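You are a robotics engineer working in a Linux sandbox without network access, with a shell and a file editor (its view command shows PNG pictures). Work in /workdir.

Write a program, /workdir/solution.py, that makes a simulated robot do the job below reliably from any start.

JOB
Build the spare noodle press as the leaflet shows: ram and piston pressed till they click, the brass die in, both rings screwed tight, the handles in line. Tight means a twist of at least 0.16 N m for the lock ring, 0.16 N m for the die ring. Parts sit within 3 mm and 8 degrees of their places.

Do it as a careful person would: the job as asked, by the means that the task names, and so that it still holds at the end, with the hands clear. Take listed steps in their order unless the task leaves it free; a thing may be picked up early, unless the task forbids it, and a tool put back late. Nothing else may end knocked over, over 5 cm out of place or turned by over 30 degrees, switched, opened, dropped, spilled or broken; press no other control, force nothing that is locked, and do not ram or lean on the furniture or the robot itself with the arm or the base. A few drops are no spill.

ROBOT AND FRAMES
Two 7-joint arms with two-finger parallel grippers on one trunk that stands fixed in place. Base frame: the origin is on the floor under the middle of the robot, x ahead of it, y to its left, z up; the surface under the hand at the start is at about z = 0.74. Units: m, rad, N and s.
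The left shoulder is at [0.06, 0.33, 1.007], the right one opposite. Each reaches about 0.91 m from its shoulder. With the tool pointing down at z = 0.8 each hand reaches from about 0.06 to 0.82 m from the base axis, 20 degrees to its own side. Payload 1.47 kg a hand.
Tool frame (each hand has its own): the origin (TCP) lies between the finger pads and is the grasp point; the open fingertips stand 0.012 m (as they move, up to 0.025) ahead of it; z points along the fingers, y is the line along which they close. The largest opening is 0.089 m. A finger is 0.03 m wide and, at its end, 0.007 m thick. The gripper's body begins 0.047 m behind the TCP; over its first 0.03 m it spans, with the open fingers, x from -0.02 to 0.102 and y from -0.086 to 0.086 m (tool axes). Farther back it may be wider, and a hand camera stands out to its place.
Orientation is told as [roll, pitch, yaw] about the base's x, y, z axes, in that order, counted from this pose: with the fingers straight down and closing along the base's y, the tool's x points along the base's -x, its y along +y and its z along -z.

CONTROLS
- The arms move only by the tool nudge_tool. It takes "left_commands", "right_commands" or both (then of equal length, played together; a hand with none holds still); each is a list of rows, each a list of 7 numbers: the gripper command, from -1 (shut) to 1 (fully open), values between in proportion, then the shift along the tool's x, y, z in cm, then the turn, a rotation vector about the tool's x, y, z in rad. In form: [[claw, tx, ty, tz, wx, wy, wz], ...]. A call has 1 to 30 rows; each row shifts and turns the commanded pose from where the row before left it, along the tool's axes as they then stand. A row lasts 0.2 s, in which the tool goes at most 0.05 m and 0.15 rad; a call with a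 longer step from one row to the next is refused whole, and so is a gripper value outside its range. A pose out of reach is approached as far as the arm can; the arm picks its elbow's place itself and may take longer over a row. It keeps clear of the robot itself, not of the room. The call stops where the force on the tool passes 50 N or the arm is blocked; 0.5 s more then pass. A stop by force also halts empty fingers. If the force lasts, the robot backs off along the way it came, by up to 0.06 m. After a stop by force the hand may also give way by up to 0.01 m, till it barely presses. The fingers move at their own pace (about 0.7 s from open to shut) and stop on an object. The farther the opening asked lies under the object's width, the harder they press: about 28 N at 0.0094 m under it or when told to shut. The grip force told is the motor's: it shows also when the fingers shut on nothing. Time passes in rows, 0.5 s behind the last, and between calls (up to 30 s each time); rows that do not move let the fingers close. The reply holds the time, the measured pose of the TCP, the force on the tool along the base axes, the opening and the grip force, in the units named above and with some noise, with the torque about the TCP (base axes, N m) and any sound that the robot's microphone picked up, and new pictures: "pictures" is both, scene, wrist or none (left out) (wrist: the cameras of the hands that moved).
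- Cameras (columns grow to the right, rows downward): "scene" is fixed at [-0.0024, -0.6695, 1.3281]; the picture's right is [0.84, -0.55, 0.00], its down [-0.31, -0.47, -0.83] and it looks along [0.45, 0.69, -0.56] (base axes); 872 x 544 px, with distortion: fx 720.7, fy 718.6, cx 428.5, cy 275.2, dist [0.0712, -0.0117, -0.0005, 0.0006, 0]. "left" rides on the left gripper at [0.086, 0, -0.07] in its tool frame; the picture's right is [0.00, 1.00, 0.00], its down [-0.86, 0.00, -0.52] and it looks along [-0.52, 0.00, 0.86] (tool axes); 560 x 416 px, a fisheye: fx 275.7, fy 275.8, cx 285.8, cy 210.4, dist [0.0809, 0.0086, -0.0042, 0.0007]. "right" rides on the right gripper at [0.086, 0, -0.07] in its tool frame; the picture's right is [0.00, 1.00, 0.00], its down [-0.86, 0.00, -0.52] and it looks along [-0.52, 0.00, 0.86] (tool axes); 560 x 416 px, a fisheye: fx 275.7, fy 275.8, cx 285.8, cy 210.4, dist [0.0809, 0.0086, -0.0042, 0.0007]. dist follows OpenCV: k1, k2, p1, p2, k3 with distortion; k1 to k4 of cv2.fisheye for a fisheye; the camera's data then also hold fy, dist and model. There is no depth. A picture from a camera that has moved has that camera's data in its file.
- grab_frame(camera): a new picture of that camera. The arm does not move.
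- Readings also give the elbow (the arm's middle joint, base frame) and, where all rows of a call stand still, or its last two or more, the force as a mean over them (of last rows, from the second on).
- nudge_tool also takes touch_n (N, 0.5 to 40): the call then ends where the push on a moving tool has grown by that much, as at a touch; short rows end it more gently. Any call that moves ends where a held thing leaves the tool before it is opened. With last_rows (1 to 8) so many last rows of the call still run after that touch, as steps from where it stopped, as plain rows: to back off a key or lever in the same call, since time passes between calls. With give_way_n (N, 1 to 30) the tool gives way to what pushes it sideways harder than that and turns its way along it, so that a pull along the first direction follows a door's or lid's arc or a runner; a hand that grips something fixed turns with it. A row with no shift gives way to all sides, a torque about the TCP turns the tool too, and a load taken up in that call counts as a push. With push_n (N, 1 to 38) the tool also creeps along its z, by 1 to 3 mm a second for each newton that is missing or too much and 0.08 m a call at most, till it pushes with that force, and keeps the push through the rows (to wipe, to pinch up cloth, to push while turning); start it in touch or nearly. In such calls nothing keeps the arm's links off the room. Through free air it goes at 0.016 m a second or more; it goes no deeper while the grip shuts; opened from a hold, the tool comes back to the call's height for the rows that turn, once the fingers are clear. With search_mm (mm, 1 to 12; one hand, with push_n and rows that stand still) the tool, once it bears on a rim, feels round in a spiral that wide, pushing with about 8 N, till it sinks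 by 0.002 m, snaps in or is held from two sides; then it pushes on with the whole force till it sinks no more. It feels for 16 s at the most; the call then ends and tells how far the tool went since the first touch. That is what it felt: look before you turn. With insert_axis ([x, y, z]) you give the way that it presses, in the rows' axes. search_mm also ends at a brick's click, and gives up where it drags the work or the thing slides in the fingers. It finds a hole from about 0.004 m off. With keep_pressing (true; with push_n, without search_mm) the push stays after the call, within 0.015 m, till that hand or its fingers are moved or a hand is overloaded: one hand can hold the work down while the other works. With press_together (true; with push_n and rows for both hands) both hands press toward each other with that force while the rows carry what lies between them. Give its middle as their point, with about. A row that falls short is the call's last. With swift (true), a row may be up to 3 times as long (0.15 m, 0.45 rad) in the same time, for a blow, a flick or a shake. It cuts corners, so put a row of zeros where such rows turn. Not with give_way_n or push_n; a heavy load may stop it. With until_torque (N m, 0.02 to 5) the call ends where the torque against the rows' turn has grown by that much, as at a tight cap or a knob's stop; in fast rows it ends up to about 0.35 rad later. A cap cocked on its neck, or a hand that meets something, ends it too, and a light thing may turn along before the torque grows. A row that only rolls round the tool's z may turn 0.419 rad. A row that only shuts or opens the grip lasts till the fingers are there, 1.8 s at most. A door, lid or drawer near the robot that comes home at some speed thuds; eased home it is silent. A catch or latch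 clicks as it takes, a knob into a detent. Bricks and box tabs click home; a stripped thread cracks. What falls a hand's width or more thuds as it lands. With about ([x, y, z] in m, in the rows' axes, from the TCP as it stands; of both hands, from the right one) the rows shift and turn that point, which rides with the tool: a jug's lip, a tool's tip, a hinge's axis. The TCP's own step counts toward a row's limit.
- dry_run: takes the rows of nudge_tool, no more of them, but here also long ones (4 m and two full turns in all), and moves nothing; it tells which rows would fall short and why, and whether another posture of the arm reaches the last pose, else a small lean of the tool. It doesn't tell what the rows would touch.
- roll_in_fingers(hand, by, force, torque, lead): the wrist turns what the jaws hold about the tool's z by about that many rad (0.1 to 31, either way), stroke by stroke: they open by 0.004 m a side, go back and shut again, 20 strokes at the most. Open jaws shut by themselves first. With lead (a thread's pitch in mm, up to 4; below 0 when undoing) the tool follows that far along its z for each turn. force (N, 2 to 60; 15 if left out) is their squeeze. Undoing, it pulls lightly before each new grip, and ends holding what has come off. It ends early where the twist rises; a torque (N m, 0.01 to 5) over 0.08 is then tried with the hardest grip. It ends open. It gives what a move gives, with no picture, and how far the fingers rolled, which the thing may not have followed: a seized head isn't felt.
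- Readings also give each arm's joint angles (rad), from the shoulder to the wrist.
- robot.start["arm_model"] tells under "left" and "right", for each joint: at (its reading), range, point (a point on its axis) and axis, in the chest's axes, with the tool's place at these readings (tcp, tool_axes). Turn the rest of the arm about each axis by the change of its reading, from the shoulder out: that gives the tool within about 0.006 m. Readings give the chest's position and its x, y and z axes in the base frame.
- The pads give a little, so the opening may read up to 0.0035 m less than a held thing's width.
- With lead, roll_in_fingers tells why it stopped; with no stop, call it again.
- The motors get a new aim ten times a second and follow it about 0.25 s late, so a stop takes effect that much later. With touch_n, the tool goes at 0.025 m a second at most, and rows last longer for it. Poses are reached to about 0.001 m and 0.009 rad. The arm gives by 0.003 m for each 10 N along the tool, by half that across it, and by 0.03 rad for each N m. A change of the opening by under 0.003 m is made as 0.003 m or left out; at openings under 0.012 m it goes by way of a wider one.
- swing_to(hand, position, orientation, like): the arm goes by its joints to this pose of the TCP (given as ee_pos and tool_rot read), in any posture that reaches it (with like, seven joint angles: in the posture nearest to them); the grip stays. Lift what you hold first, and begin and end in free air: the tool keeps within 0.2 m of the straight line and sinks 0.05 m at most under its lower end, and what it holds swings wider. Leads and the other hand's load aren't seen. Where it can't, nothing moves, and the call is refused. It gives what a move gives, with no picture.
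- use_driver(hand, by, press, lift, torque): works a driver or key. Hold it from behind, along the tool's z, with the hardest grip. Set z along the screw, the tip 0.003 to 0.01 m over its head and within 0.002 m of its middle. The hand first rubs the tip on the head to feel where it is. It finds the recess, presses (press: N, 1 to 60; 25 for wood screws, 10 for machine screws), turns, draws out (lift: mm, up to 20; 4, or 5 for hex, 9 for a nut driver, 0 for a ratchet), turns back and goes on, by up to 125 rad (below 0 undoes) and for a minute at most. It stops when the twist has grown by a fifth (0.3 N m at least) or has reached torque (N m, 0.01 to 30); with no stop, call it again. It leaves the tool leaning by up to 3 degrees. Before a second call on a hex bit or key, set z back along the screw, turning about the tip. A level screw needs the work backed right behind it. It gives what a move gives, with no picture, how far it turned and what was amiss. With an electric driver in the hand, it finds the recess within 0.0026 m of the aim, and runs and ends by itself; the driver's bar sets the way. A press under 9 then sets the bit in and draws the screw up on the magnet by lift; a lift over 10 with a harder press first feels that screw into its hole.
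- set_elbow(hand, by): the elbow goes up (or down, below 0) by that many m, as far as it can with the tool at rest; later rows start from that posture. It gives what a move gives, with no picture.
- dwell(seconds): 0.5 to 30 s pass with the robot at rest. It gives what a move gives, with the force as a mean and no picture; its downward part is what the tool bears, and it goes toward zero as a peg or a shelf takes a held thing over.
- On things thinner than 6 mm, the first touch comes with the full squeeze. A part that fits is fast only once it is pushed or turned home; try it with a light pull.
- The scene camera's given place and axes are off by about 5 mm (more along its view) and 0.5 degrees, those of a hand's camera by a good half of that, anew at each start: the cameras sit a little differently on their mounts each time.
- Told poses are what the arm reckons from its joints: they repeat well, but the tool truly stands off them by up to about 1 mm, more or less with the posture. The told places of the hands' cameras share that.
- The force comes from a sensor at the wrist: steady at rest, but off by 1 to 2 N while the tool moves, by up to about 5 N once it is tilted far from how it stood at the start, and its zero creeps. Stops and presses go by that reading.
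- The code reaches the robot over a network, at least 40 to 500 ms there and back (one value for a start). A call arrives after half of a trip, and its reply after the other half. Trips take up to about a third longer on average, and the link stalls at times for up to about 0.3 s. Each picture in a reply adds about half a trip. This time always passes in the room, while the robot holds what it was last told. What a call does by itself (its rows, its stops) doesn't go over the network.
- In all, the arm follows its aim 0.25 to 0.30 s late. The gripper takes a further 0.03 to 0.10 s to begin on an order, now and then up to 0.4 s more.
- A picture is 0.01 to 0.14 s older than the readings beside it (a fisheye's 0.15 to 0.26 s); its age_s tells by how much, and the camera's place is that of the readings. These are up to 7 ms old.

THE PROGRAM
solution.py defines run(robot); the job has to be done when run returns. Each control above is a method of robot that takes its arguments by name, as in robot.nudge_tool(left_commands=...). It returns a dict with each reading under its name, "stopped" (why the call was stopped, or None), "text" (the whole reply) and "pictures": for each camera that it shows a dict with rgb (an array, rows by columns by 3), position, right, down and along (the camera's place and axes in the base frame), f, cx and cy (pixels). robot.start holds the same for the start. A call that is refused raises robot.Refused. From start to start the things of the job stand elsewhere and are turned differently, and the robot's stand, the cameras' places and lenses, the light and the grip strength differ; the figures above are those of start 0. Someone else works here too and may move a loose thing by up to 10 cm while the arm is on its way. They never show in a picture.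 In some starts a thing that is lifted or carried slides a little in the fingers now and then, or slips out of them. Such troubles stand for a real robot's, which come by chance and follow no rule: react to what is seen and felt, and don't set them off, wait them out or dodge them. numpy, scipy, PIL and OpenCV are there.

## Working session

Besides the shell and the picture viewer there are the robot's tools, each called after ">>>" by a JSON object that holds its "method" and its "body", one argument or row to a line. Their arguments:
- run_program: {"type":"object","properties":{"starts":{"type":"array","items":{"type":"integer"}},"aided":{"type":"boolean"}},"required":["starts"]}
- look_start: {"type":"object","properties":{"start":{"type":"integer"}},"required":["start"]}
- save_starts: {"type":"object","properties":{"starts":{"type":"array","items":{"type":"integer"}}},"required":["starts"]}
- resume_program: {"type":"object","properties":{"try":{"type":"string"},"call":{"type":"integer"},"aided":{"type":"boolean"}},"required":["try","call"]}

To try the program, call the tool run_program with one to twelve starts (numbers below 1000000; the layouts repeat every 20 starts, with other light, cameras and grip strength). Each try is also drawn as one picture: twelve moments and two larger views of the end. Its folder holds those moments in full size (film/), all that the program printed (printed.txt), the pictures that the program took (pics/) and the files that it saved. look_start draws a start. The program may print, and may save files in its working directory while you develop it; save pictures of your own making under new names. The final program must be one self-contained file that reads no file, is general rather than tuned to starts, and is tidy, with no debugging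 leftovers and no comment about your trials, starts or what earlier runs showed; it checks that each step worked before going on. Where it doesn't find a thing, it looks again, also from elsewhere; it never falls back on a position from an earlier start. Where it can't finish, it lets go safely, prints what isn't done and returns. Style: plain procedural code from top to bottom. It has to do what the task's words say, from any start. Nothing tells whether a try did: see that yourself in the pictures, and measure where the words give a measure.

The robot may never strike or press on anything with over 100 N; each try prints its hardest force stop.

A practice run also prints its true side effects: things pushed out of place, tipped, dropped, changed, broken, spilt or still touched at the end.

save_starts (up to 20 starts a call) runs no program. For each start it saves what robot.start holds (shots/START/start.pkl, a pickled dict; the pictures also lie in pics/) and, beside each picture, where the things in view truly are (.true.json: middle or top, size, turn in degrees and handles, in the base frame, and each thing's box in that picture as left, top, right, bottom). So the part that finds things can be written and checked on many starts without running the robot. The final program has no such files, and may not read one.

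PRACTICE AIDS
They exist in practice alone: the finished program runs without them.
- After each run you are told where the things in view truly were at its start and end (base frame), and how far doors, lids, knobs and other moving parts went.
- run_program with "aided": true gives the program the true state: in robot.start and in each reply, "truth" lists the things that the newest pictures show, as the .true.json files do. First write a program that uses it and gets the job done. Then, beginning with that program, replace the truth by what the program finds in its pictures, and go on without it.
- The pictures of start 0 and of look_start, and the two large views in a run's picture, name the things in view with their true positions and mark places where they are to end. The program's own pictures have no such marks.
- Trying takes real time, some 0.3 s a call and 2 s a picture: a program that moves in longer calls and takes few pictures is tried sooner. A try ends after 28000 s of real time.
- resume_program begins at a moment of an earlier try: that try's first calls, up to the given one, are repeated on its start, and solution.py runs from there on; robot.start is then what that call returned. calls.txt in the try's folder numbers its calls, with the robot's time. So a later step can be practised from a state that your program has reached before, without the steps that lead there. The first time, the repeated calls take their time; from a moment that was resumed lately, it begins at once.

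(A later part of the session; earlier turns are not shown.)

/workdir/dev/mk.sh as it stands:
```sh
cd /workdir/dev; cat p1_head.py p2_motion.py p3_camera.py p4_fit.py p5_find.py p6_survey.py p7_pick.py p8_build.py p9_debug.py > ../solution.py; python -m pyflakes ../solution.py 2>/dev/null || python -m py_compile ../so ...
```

>>> {"method": "run_program", "body": {
  "starts": [100,101,102,103,104,105,106,107,108,109,110,111]
}}

```text
start 100: the program ran to its end; ended at 656 s after 291 calls; force stops 0; side effects: none; picture: runs/039_start100/film.png
truly, at the start (base frame, m): pale wooden handle middle [0.356, -0.057, 0.749], turned 173.0 degrees; pipe barrel middle [0.383, -0.202, 0.792], turned -29.0 degrees; dark wooden handle middle [0.255, 0.147, 0.749], turned 98.0 degrees; ribbed sleeve middle [0.562, -0.142, 0.759], turned -156.0 degrees; brass noodle die middle [0.268, -0.254, 0.747], turned -145.0 degrees; wooden ram middle [0.48, 0.257, 0.754], turned -130.0 degrees; piston head middle [0.569, 0.254, 0.748], turned -175.0 degrees; lock ring middle [0.554, -0.021, 0.748], turned -175.0 degrees; die ring middle [0.447, 0.066, 0.751], turned 157.0 degrees; slotted ribbon die middle [0.34, -0.32, 0.747], turned -60.0 degrees; leaflet middle [0.735, 0.068, 0.873], turned -93.0 degrees; pink mesh rack middle [0.335, -0.515, 0.75], turned -90.0 degrees
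truly, at the end (base frame, m): pale wooden handle middle [0.361, -0.058, 0.749], turned 172.0 degrees; pipe barrel middle [0.36, -0.057, 0.81], turned -148.0 degrees; dark wooden handle middle [0.36, -0.057, 0.773], turned 173.0 degrees; ribbed sleeve middle [0.36, -0.057, 0.801], turned -150.0 degrees; brass noodle die middle [0.36, -0.057, 0.863], turned -136.0 degrees; lock ring middle [0.36, -0.057, 0.828], turned 38.0 degrees; die ring middle [0.36, -0.057, 0.863], turned 148.0 degrees; pink mesh rack middle [0.335, -0.515, 0.75], turned -90.0 degrees; slotted ribbon die middle [0.34, -0.32, 0.747], turned -60.0 degrees; bamboo spacer middle [0.28, -0.7, 0.757], turned -90.0 degrees; pink mesh rack middle [0.535, -0.585, 0.75], turned -70.0 degrees; tower foot middle [0.43, -0.8, 0.796], turned -90.0 degrees
Mishap: the sleeve is not where it was
The noodle press is built.

start 101: the program ran to its end; ended at 707 s after 273 calls; force stops 0; side effects: none; picture: runs/039_start101/film.png
truly, at the start (base frame, m): pale wooden handle middle [0.527, -0.168, 0.749], turned 164.0 degrees; pipe barrel middle [0.574, 0.09, 0.792], turned -123.0 degrees; dark wooden handle middle [0.448, 0.072, 0.749], turned 92.0 degrees; ribbed sleeve middle [0.611, -0.288, 0.759], turned -161.0 degrees; brass noodle die middle [0.53, -0.298, 0.747], turned 145.0 degrees; wooden ram middle [0.367, 0.278, 0.754], turned -157.0 degrees; piston head middle [0.619, 0.294, 0.748], turned -43.0 degrees; lock ring middle [0.316, -0.139, 0.748], turned -122.0 degrees; die ring middle [0.476, 0.304, 0.751], turned -13.0 degrees; slotted ribbon die middle [0.39, -0.32, 0.747], turned -60.0 degrees
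truly, at the end (base frame, m): pipe barrel middle [0.32, 0.101, 0.81], turned -156.0 degrees; dark wooden handle middle [0.319, 0.101, 0.773], turned 87.0 degrees; ribbed sleeve middle [0.32, 0.101, 0.801], turned -171.0 degrees; brass noodle die middle [0.319, 0.1, 0.864], turned 142.0 degrees; lock ring middle [0.32, 0.101, 0.828], turned -167.0 degrees; die ring middle [0.32, 0.101, 0.863], turned -30.0 degrees; pink mesh rack middle [0.385, -0.515, 0.75], turned -90.0 degrees; slotted ribbon die middle [0.39, -0.32, 0.747], turned -60.0 degrees; bamboo spacer middle [0.33, -0.7, 0.757], turned -90.0 degrees; pink mesh rack middle [0.585, -0.585, 0.75], turned -70.0 degrees
The noodle press is built.

start 102: the program ran to its end; ended at 636 s after 269 calls; force stops 0; side effects: none; picture: runs/039_start102/film.png
truly, at the start (base frame, m): pale wooden handle middle [0.461, 0.082, 0.749], turned 166.0 degrees; pipe barrel middle [0.431, -0.102, 0.792], turned 18.0 degrees; dark wooden handle middle [0.322, 0.317, 0.749], turned -111.0 degrees; ribbed sleeve middle [0.566, -0.104, 0.759], turned -82.0 degrees; brass noodle die middle [0.557, -0.368, 0.747], turned 37.0 degrees; wooden ram middle [0.51, 0.308, 0.754], turned 116.0 degrees; piston head middle [0.602, 0.221, 0.748], turned 162.0 degrees; lock ring middle [0.297, -0.039, 0.748], turned 151.0 degrees; die ring middle [0.624, 0.292, 0.751], turned -8.0 degrees; slotted ribbon die middle [0.34, -0.27, 0.747], turned -60.0 degrees; leaflet middle [0.764, -0.014, 0.873], turned -93.0 degrees
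truly, at the end (base frame, m): pale wooden handle middle [0.464, 0.083, 0.749], turned 168.0 degrees; pipe barrel middle [0.464, 0.083, 0.81], turned -125.0 degrees; dark wooden handle middle [0.464, 0.083, 0.773], turned 168.0 degrees; ribbed sleeve middle [0.464, 0.083, 0.801], turned -80.0 degrees; brass noodle die middle [0.464, 0.083, 0.863], turned 40.0 degrees; lock ring middle [0.464, 0.083, 0.828], turned -10.0 degrees; die ring middle [0.464, 0.083, 0.863], turned -37.0 degrees; pink mesh rack middle [0.335, -0.465, 0.75], turned -90.0 degrees; bamboo spacer middle [0.28, -0.65, 0.757], turned -90.0 degrees; slotted ribbon die middle [0.34, -0.27, 0.747], turned -60.0 degrees; pink mesh rack middle [0.535, -0.535, 0.75], turned -70.0 degrees; tower foot middle [0.43, -0.75, 0.796], turned -90.0 degrees
truly, parts that move: light switch rocker turns from -7 (shut) to 7 (open) degrees: 7 at the start, 7 to 7 on the way, 7 at the end
The noodle press is built.

start 103: the program ran to its end; ended at 705 s after 293 calls; force stops 0; side effects: none; picture: runs/039_start103/film.png
truly, at the start (base frame, m): pale wooden handle middle [0.592, -0.19, 0.749], turned 8.0 degrees; pipe barrel middle [0.426, -0.321, 0.792], turned 21.0 degrees; dark wooden handle middle [0.459, 0.111, 0.749], turned -83.0 degrees; ribbed sleeve middle [0.509, -0.29, 0.759], turned -75.0 degrees; brass noodle die middle [0.489, -0.085, 0.747], turned -158.0 degrees; wooden ram middle [0.69, -0.008, 0.754], turned 161.0 degrees; piston head middle [0.731, 0.221, 0.748], turned -61.0 degrees; lock ring middle [0.613, -0.382, 0.748], turned 114.0 degrees; die ring middle [0.585, 0.065, 0.751], turned -8.0 degrees; slotted ribbon die middle [0.49, -0.42, 0.747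], turned -60.0 degrees
truly, at the end (base frame, m): pale wooden handle middle [0.403, -0.04, 0.749], turned 106.0 degrees; pipe barrel middle [0.403, -0.039, 0.81], turned 99.0 degrees; dark wooden handle middle [0.403, -0.039, 0.773], turned -74.0 degrees; ribbed sleeve middle [0.403, -0.039, 0.801], turned -80.0 degrees; brass noodle die middle [0.403, -0.039, 0.863], turned -158.0 degrees; lock ring middle [0.403, -0.039, 0.828], turned 176.0 degrees; die ring middle [0.403, -0.039, 0.863], turned -20.0 degrees; slotted ribbon die middle [0.49, -0.42, 0.747], turned -60.0 degrees; pink mesh rack middle [0.485, -0.615, 0.75], turned -90.0 degrees; bamboo spacer middle [0.43, -0.8, 0.757], turned -90.0 degrees
The noodle press is built.

start 104: the program ran to its end; ended at 692 s after 298 calls; force stops 0; side effects: none; picture: runs/039_start104/film.png
truly, at the start (base frame, m): pale wooden handle middle [0.488, -0.108, 0.749], turned 91.0 degrees; pipe barrel middle [0.626, -0.178, 0.792], turned 156.0 degrees; dark wooden handle middle [0.36, -0.027, 0.749], turned -84.0 degrees; ribbed sleeve middle [0.547, -0.416, 0.759], turned 169.0 degrees; brass noodle die middle [0.622, -0.289, 0.747], turned 166.0 degrees; wooden ram middle [0.504, 0.159, 0.754], turned -111.0 degrees; piston head middle [0.459, 0.086, 0.748], turned -129.0 degrees; lock ring middle [0.337, -0.308, 0.748], turned -16.0 degrees; die ring middle [0.606, -0.016, 0.751], turned 72.0 degrees; leaflet middle [0.813, -0.188, 0.873], turned -92.0 degrees; slotted ribbon die middle [0.39, -0.47, 0.747], turned -60.0 degrees
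truly, at the end (base frame, m): pale wooden handle middle [0.505, -0.017, 0.749], turned -121.0 degrees; pipe barrel middle [0.504, -0.017, 0.81], turned -34.0 degrees; dark wooden handle middle [0.504, -0.018, 0.773], turned -120.0 degrees; ribbed sleeve middle [0.504, -0.018, 0.801], turned 164.0 degrees; brass noodle die middle [0.504, -0.018, 0.863], turned 166.0 degrees; lock ring middle [0.504, -0.017, 0.828], turned 142.0 degrees; die ring middle [0.504, -0.017, 0.863], turned 59.0 degrees; slotted ribbon die middle [0.39, -0.47, 0.747], turned -60.0 degrees; pink mesh rack middle [0.385, -0.665, 0.75], turned -90.0 degrees
truly, parts that move: light switch rocker turns from -7 (shut) to 7 (open) degrees: 7 at the start, 7 to 7 on the way, 7 at the end
Mishap: the pale handle is not where it was
The noodle press is built.

start 105: the program ran to its end; ended at 756 s after 278 calls; force stops 0; side effects: none; picture: runs/039_start105/film.png
truly, at the start (base frame, m): pale wooden handle middle [0.561, -0.213, 0.749], turned 93.0 degrees; pipe barrel middle [0.428, -0.15, 0.792], turned 42.0 degrees; dark wooden handle middle [0.357, 0.052, 0.749], turned 112.0 degrees; ribbed sleeve middle [0.569, -0.423, 0.759], turned 120.0 degrees; brass noodle die middle [0.669, -0.111, 0.747], turned 90.0 degrees; wooden ram middle [0.504, 0.073, 0.754], turned 79.0 degrees; piston head middle [0.692, 0.041, 0.748], turned -75.0 degrees; lock ring middle [0.467, -0.34, 0.748], turned 138.0 degrees; die ring middle [0.718, 0.164, 0.751], turned 95.0 degrees; slotted ribbon die middle [0.44, -0.42, 0.747], turned -60.0 degrees
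truly, at the end (base frame, m): pale wooden handle middle [0.523, -0.04, 0.749], turned 32.0 degrees; pipe barrel middle [0.523, -0.04, 0.81], turned -149.0 degrees; dark wooden handle middle [0.523, -0.04, 0.773], turned 33.0 degrees; ribbed sleeve middle [0.523, -0.04, 0.801], turned 118.0 degrees; brass noodle die middle [0.523, -0.04, 0.863], turned 93.0 degrees; lock ring middle [0.523, -0.04, 0.828], turned -65.0 degrees; die ring middle [0.523, -0.04, 0.863], turned 86.0 degrees; slotted ribbon die middle [0.44, -0.42, 0.747], turned -60.0 degrees; pink mesh rack middle [0.435, -0.615, 0.75], turned -90.0 degrees; bamboo spacer middle [0.38, -0.8, 0.757], turned -90.0 degrees
The noodle press is built.

start 106: the program ran to its end; ended at 735 s after 266 calls; force stops 0; side effects: none; picture: runs/039_start106/film.png
truly, at the start (base frame, m): pale wooden handle middle [0.53, 0.03, 0.749], turned -90.0 degrees; pipe barrel middle [0.682, 0.147, 0.792], turned 30.0 degrees; dark wooden handle middle [0.399, 0.221, 0.749], turned 112.0 degrees; ribbed sleeve middle [0.554, -0.171, 0.759], turned 150.0 degrees; brass noodle die middle [0.678, -0.187, 0.747], turned -92.0 degrees; wooden ram middle [0.773, 0.206, 0.754], turned -1.0 degrees; piston head middle [0.444, 0.004, 0.748], turned 52.0 degrees; lock ring middle [0.624, -0.093, 0.748], turned 176.0 degrees; die ring middle [0.618, 0.015, 0.751], turned 148.0 degrees; slotted ribbon die middle [0.44, -0.27, 0.747], turned -60.0 degrees; pink mesh rack middle [0.435, -0.465, 0.75], turned -90.0 degrees
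truly, at the end (base frame, m): pale wooden handle middle [0.529, 0.033, 0.749], turned -89.0 degrees; pipe barrel middle [0.529, 0.033, 0.81], turned -31.0 degrees; dark wooden handle middle [0.529, 0.032, 0.773], turned 91.0 degrees; ribbed sleeve middle [0.529, 0.032, 0.801], turned 145.0 degrees; brass noodle die middle [0.528, 0.033, 0.864], turned -91.0 degrees; lock ring middle [0.529, 0.033, 0.828], turned 99.0 degrees; die ring middle [0.529, 0.033, 0.863], turned 135.0 degrees; pink mesh rack middle [0.435, -0.465, 0.75], turned -90.0 degrees; bamboo spacer middle [0.38, -0.65, 0.757], turned -90.0 degrees; slotted ribbon die middle [0.44, -0.27, 0.747], turned -60.0 degrees; pink mesh rack middle [0.635, -0.535, 0.75], turned -70.0 degrees; tower foot middle [0.53, -0.75, 0.796], turned -90.0 degrees
The noodle press is built.

start 107: the program ran to its end; ended at 663 s after 300 calls; force stops 0; side effects: none; picture: runs/039_start107/film.png
truly, at the start (base frame, m): pale wooden handle middle [0.349, -0.159, 0.749], turned 176.0 degrees; pipe barrel middle [0.53, -0.161, 0.792], turned 161.0 degrees; dark wooden handle middle [0.583, 0.043, 0.749], turned -80.0 degrees; ribbed sleeve middle [0.269, -0.25, 0.759], turned 6.0 degrees; brass noodle die middle [0.48, -0.419, 0.747], turned 56.0 degrees; wooden ram middle [0.641, 0.251, 0.754], turned -45.0 degrees; piston head middle [0.466, 0.066, 0.748], turned -173.0 degrees; lock ring middle [0.543, -0.293, 0.748], turned -124.0 degrees; die ring middle [0.386, 0.268, 0.751], turned -95.0 degrees; slotted ribbon die middle [0.34, -0.37, 0.747], turned -60.0 degrees
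truly, at the end (base frame, m): pale wooden handle middle [0.353, -0.164, 0.749], turned 175.0 degrees; pipe barrel middle [0.352, -0.163, 0.81], turned 103.0 degrees; dark wooden handle middle [0.352, -0.163, 0.773], turned -4.0 degrees; ribbed sleeve middle [0.352, -0.163, 0.801], turned 1.0 degrees; brass noodle die middle [0.352, -0.163, 0.864], turned 52.0 degrees; lock ring middle [0.352, -0.163, 0.828], turned 164.0 degrees; die ring middle [0.352, -0.163, 0.863], turned -116.0 degrees; slotted ribbon die middle [0.34, -0.37, 0.747], turned -60.0 degrees; pink mesh rack middle [0.335, -0.565, 0.75], turned -90.0 degrees; pink mesh rack middle [0.535, -0.635, 0.75], turned -70.0 degrees; bamboo spacer middle [0.28, -0.75, 0.757], turned -90.0 degrees
Mishap: the piston is not where it was
The noodle press is built.

start 108: the program ran to its end; ended at 613 s after 250 calls; force stops 0; side effects: none; picture: runs/039_start108/film.png
truly, at the start (base frame, m): pale wooden handle middle [0.46, -0.066, 0.749], turned 84.0 degrees; pipe barrel middle [0.553, -0.332, 0.792], turned 44.0 degrees; dark wooden handle middle [0.3, -0.027, 0.749], turned 95.0 degrees; ribbed sleeve middle [0.384, -0.322, 0.759], turned 122.0 degrees; brass noodle die middle [0.464, -0.38, 0.747], turned 125.0 degrees; wooden ram middle [0.564, -0.156, 0.754], turned 30.0 degrees; piston head middle [0.496, 0.164, 0.748], turned 69.0 degrees; lock ring middle [0.297, -0.26, 0.748], turned -47.0 degrees; die ring middle [0.408, 0.137, 0.751], turned 166.0 degrees; leaflet middle [0.734, -0.11, 0.873], turned -93.0 degrees; slotted ribbon die middle [0.34, -0.47, 0.747], turned -60.0 degrees
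truly, at the end (base frame, m): pale wooden handle middle [0.459, -0.069, 0.749], turned 86.0 degrees; pipe barrel middle [0.46, -0.069, 0.81], turned 97.0 degrees; dark wooden handle middle [0.46, -0.069, 0.773], turned 86.0 degrees; ribbed sleeve middle [0.46, -0.068, 0.801], turned 114.0 degrees; brass noodle die middle [0.46, -0.069, 0.864], turned 121.0 degrees; lock ring middle [0.46, -0.069, 0.828], turned -6.0 degrees; die ring middle [0.46, -0.069, 0.863], turned 151.0 degrees; slotted ribbon die middle [0.34, -0.47, 0.747], turned -60.0 degrees; pink mesh rack middle [0.335, -0.665, 0.75], turned -90.0 degrees; pink mesh rack middle [0.535, -0.735, 0.75], turned -70.0 degrees
The noodle press is built.

start 109: the program ran to its end; ended at 893 s after 372 calls; force stops 0; side effects: none; picture: runs/039_start109/film.png
truly, at the start (base frame, m): pale wooden handle middle [0.542, -0.238, 0.749], turned 86.0 degrees; pipe barrel middle [0.337, -0.144, 0.792], turned 148.0 degrees; dark wooden handle middle [0.287, 0.133, 0.749], turned 78.0 degrees; ribbed sleeve middle [0.427, -0.399, 0.759], turned 138.0 degrees; brass noodle die middle [0.305, -0.278, 0.747], turned 10.0 degrees; wooden ram middle [0.443, -0.007, 0.754], turned -137.0 degrees; piston head middle [0.461, 0.291, 0.748], turned 83.0 degrees; lock ring middle [0.44, -0.272, 0.748], turned -163.0 degrees; die ring middle [0.56, -0.011, 0.751], turned -129.0 degrees; slotted ribbon die middle [0.34, -0.37, 0.747], turned -60.0 degrees; pink mesh rack middle [0.335, -0.565, 0.75], turned -90.0 degrees; pink mesh rack middle [0.535, -0.635, 0.75], turned -70.0 degrees; leaflet middle [0.766, -0.074, 0.873], turned -88.0 degrees
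truly, at the end (base frame, m): pale wooden handle middle [0.465, 0.099, 0.749], turned 14.0 degrees; pipe barrel middle [0.464, 0.1, 0.81], turned -97.0 degrees; dark wooden handle middle [0.465, 0.099, 0.773], turned -165.0 degrees; ribbed sleeve middle [0.464, 0.099, 0.801], turned 134.0 degrees; brass noodle die middle [0.464, 0.1, 0.863], turned 8.0 degrees; lock ring middle [0.464, 0.1, 0.828], turned -69.0 degrees; die ring middle [0.464, 0.1, 0.863], turned -140.0 degrees; slotted ribbon die middle [0.34, -0.37, 0.747], turned -60.0 degrees; pink mesh rack middle [0.335, -0.565, 0.75], turned -90.0 degrees; pink mesh rack middle [0.535, -0.635, 0.75], turned -70.0 degrees; bamboo spacer middle [0.28, -0.75, 0.757], turned -90.0 degrees
truly, parts that move: light switch rocker turns from -7 (shut) to 7 (open) degrees: 7 at the start, 7 to 7 on the way, 7 at the end
Mishap: the pale handle is not where it was
Mishap: the right hand did not get on its way: right hand out of reach, approached as far as the arm can: row 3 (row 3: the arm would meet the other arm; short by 0.032 m and 0.0 rad)
The noodle press is built.

start 110: the program ran to its end; ended at 634 s after 261 calls; force stops 0; side effects: none; picture: runs/039_start110/film.png
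truly, at the start (base frame, m): pale wooden handle middle [0.447, 0.015, 0.749], turned -100.0 degrees; pipe barrel middle [0.293, -0.135, 0.792], turned 146.0 degrees; dark wooden handle middle [0.317, 0.208, 0.749], turned 92.0 degrees; ribbed sleeve middle [0.324, -0.054, 0.759], turned -67.0 degrees; brass noodle die middle [0.399, -0.17, 0.747], turned -139.0 degrees; wooden ram middle [0.674, 0.354, 0.754], turned 17.0 degrees; piston head middle [0.545, 0.17, 0.748], turned -124.0 degrees; lock ring middle [0.468, -0.249, 0.748], turned -39.0 degrees; die ring middle [0.487, 0.284, 0.751], turned -79.0 degrees; leaflet middle [0.674, -0.092, 0.873], turned -100.0 degrees; slotted ribbon die middle [0.34, -0.27, 0.747], turned -60.0 degrees
truly, at the end (base frame, m): pale wooden handle middle [0.448, 0.016, 0.749], turned -99.0 degrees; pipe barrel middle [0.448, 0.015, 0.81], turned -71.0 degrees; dark wooden handle middle [0.448, 0.016, 0.773], turned 81.0 degrees; ribbed sleeve middle [0.448, 0.015, 0.801], turned -63.0 degrees; brass noodle die middle [0.448, 0.016, 0.863], turned -133.0 degrees; lock ring middle [0.448, 0.015, 0.828], turned 95.0 degrees; die ring middle [0.448, 0.015, 0.863], turned -85.0 degrees; pink mesh rack middle [0.335, -0.465, 0.75], turned -90.0 degrees; bamboo spacer middle [0.28, -0.65, 0.757], turned -90.0 degrees; slotted ribbon die middle [0.34, -0.27, 0.747], turned -60.0 degrees; pink mesh rack middle [0.535, -0.535, 0.75], turned -70.0 degrees; tower foot middle [0.43, -0.75, 0.796], turned -90.0 degrees
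The noodle press is built.

start 111: the program ran to its end; ended at 641 s after 272 calls; force stops 0; side effects: none; picture: runs/039_start111/film.png
truly, at the start (base frame, m): pale wooden handle middle [0.558, -0.225, 0.749], turned -9.0 degrees; pipe barrel middle [0.365, -0.252, 0.792], turned -7.0 degrees; dark wooden handle middle [0.357, 0.007, 0.749], turned -92.0 degrees; ribbed sleeve middle [0.453, 0.011, 0.759], turned 23.0 degrees; brass noodle die middle [0.597, -0.107, 0.747], turned 159.0 degrees; wooden ram middle [0.586, 0.167, 0.754], turned -120.0 degrees; piston head middle [0.456, 0.298, 0.748], turned -68.0 degrees; lock ring middle [0.492, -0.117, 0.748], turned 122.0 degrees; die ring middle [0.441, 0.131, 0.751], turned 1.0 degrees; slotted ribbon die middle [0.44, -0.32, 0.747], turned -60.0 degrees; pink mesh rack middle [0.435, -0.515, 0.75], turned -90.0 degrees
truly, at the end (base frame, m): pale wooden handle middle [0.546, 0.0, 0.749], turned 31.0 degrees; pipe barrel middle [0.545, 0.0, 0.81], turned 105.0 degrees; dark wooden handle middle [0.545, 0.001, 0.773], turned -149.0 degrees; ribbed sleeve middle [0.544, 0.0, 0.801], turned 20.0 degrees; brass noodle die middle [0.545, 0.0, 0.863], turned 161.0 degrees; lock ring middle [0.545, 0.0, 0.828], turned -140.0 degrees; die ring middle [0.545, 0.0, 0.863], turned -10.0 degrees; pink mesh rack middle [0.435, -0.515, 0.75], turned -90.0 degrees; slotted ribbon die middle [0.44, -0.32, 0.747], turned -60.0 degrees; bamboo spacer middle [0.38, -0.7, 0.757], turned -90.0 degrees; pink mesh rack middle [0.635, -0.585, 0.75], turned -70.0 degrees
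The noodle press is built.
```

View /workdir/runs/039_start101/film.png

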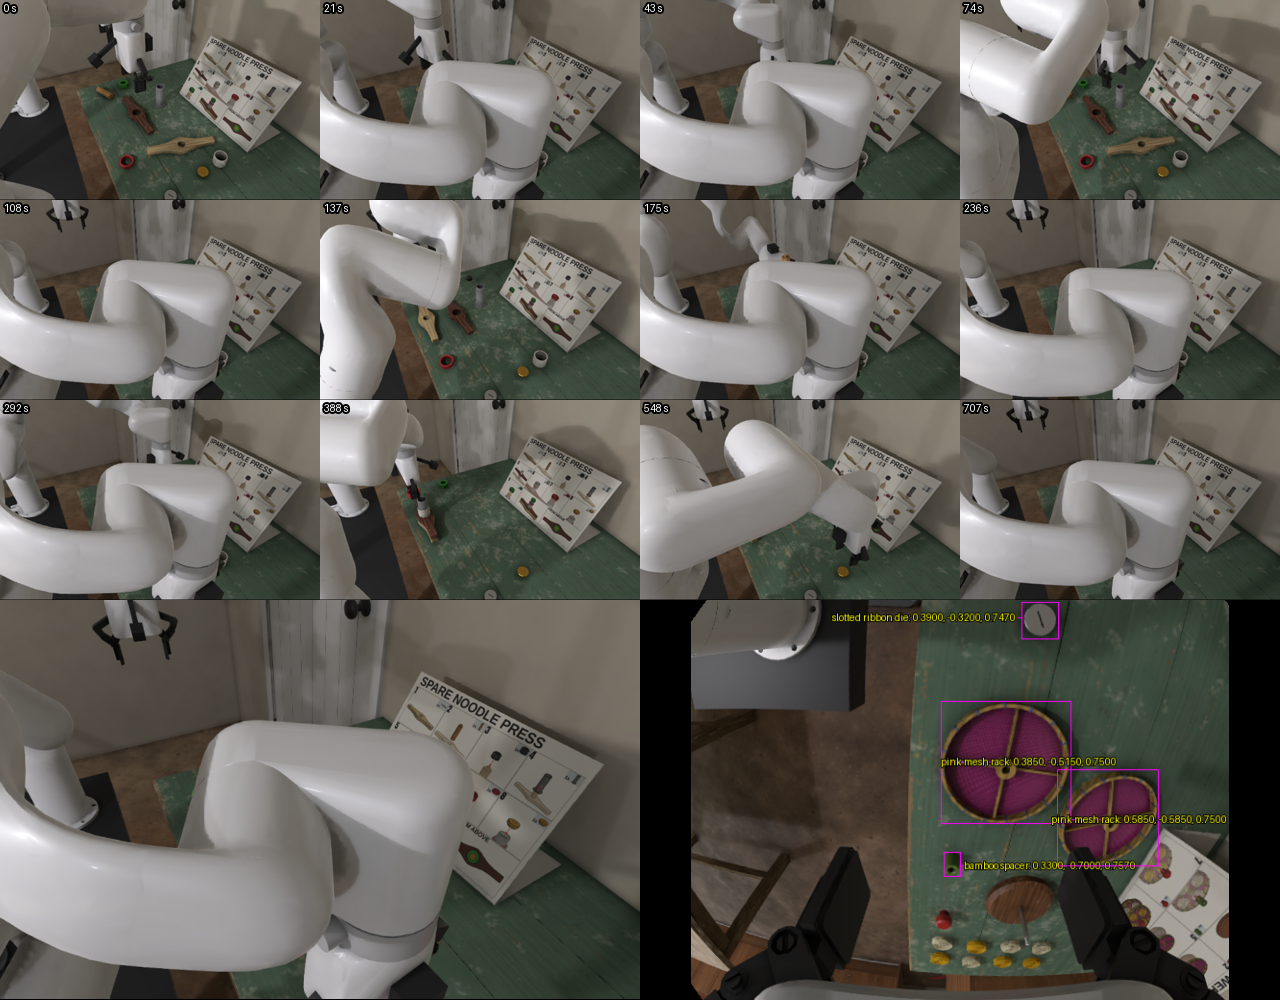

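View /workdir/runs/039_start109/film.png

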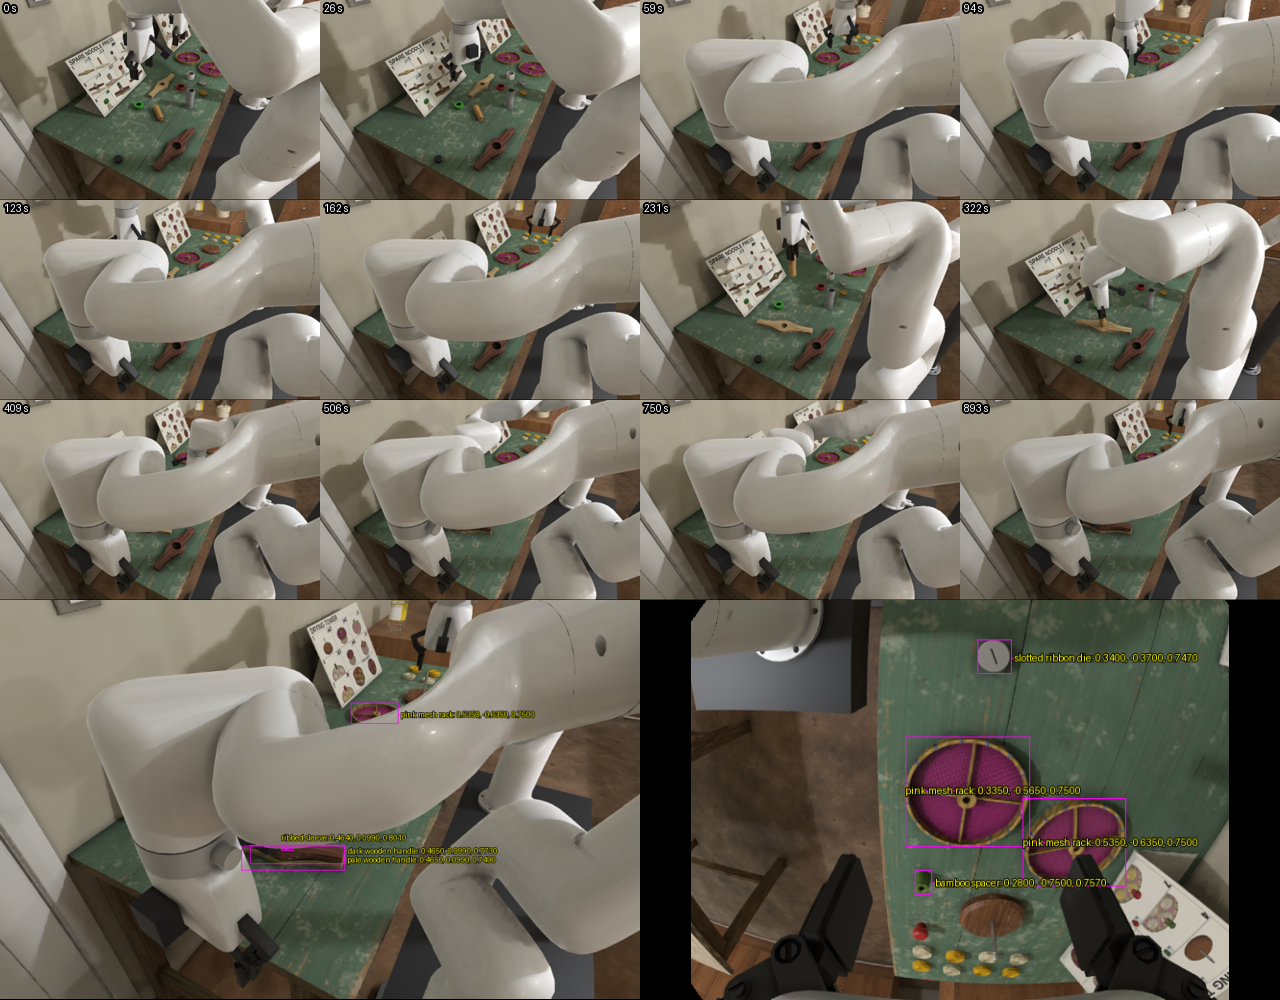

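```bash
cd /workdir/runs; ls 039_start109 039_start109/film | head -40; ls 039_start109/pics | wc -l; head -5 039_start109/calls.txt
```

```text
039_start109:
calls.txt
film
film.png
pics
printed.txt
solution.py

039_start109/film:
00_0s.png
01_26s.png
02_59s.png
03_94s.png
04_123s.png
05_162s.png
06_231s.png
07_322s.png
08_409s.png
09_506s.png
10_750s.png
11_893s.png
190
1 0.8 s nudge_tool
2 1.8 s nudge_tool
3 5.0 s nudge_tool
4 8.7 s swing_to
5 10.8 s nudge_tool
```

```bash
cd /workdir/dev; cat > last.py <<'E'
import sys,glob,cv2,numpy as np,os
ims=[]
for r in sorted(glob.glob('/workdir/runs/'+sys.argv[1]+'_start*')):
    fs=sorted(f for f in glob.glob(r+'/pics/*.png') if 'scene' not in f)
    im=cv2.imread(fs[-1])[:, 70:490]; im=cv2.resize(im,(360,356)); cv2.putText(im,r.split('start')[-1]+' '+os.path.basename(fs[-1]),(4,16),0,.55,(0,255,255),1); ims.append(im)
while len(ims)%4: ims.append(ims[0]*0)
cv2.imwrite('/tmp/m.png',np.vstack([np.hstack(ims[k:k+4]) for k in range(0,len(ims),4)]))
E
python last.py 039; ls ../runs/039_start109/pics | tail -5
```

```text
398_right.png
406_left.json
406_left.png
414_left.json
414_left.png
```

View /tmp/m.png

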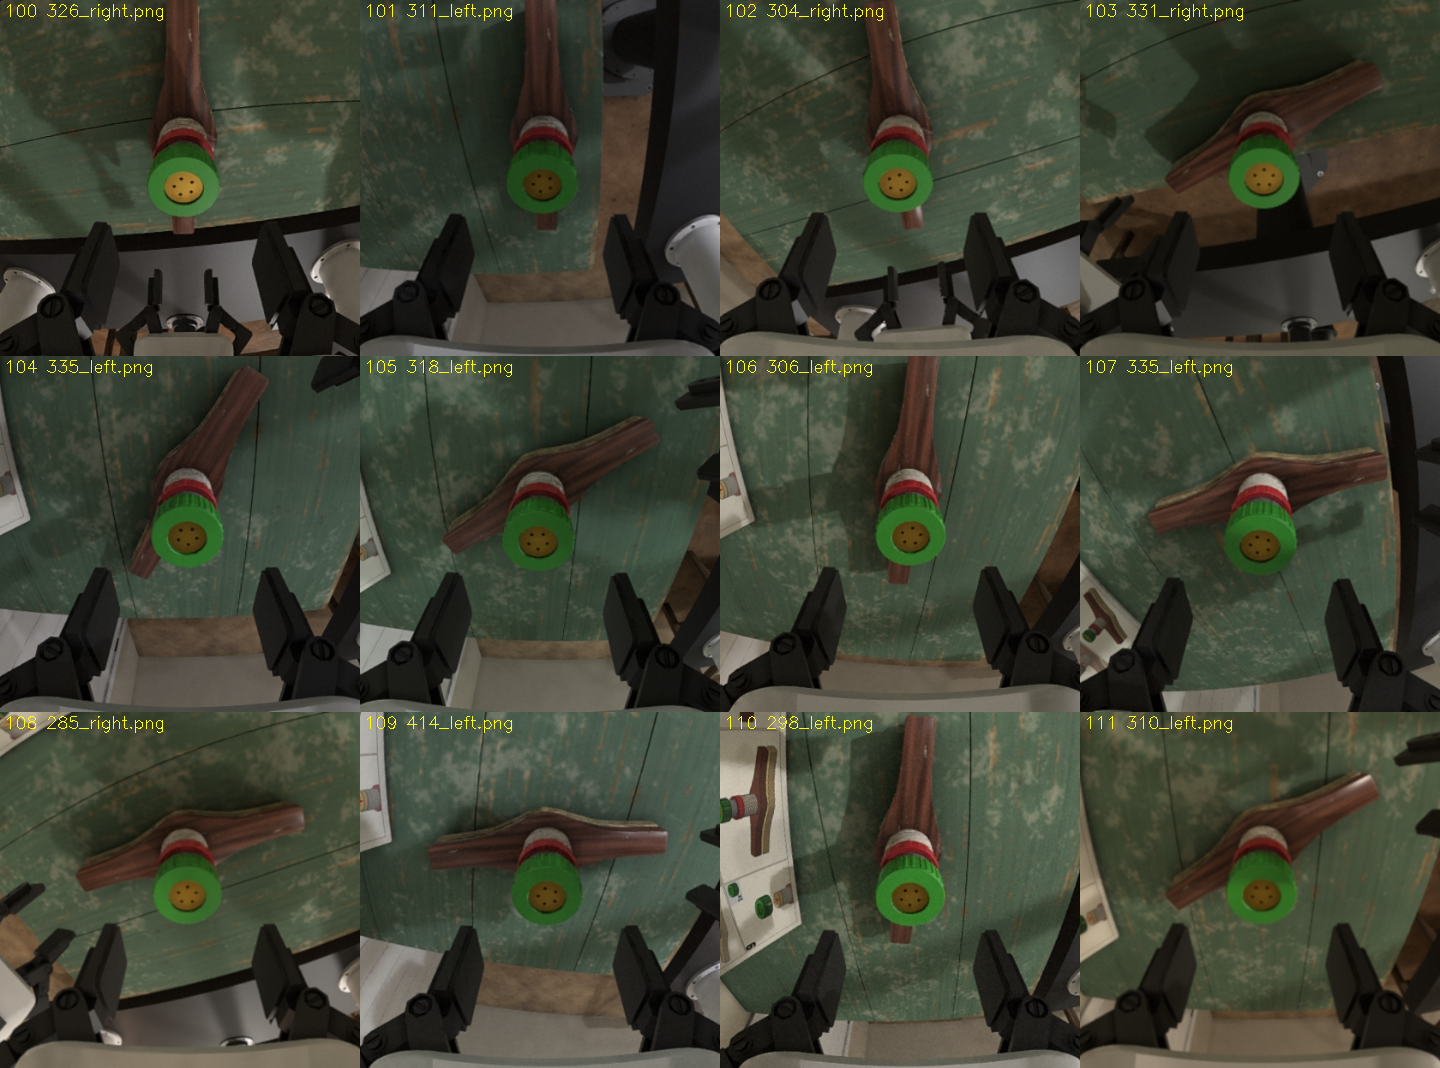

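```bash
cd /workdir/dev; sh mk.sh
```

```text
1582 ../solution.py
```

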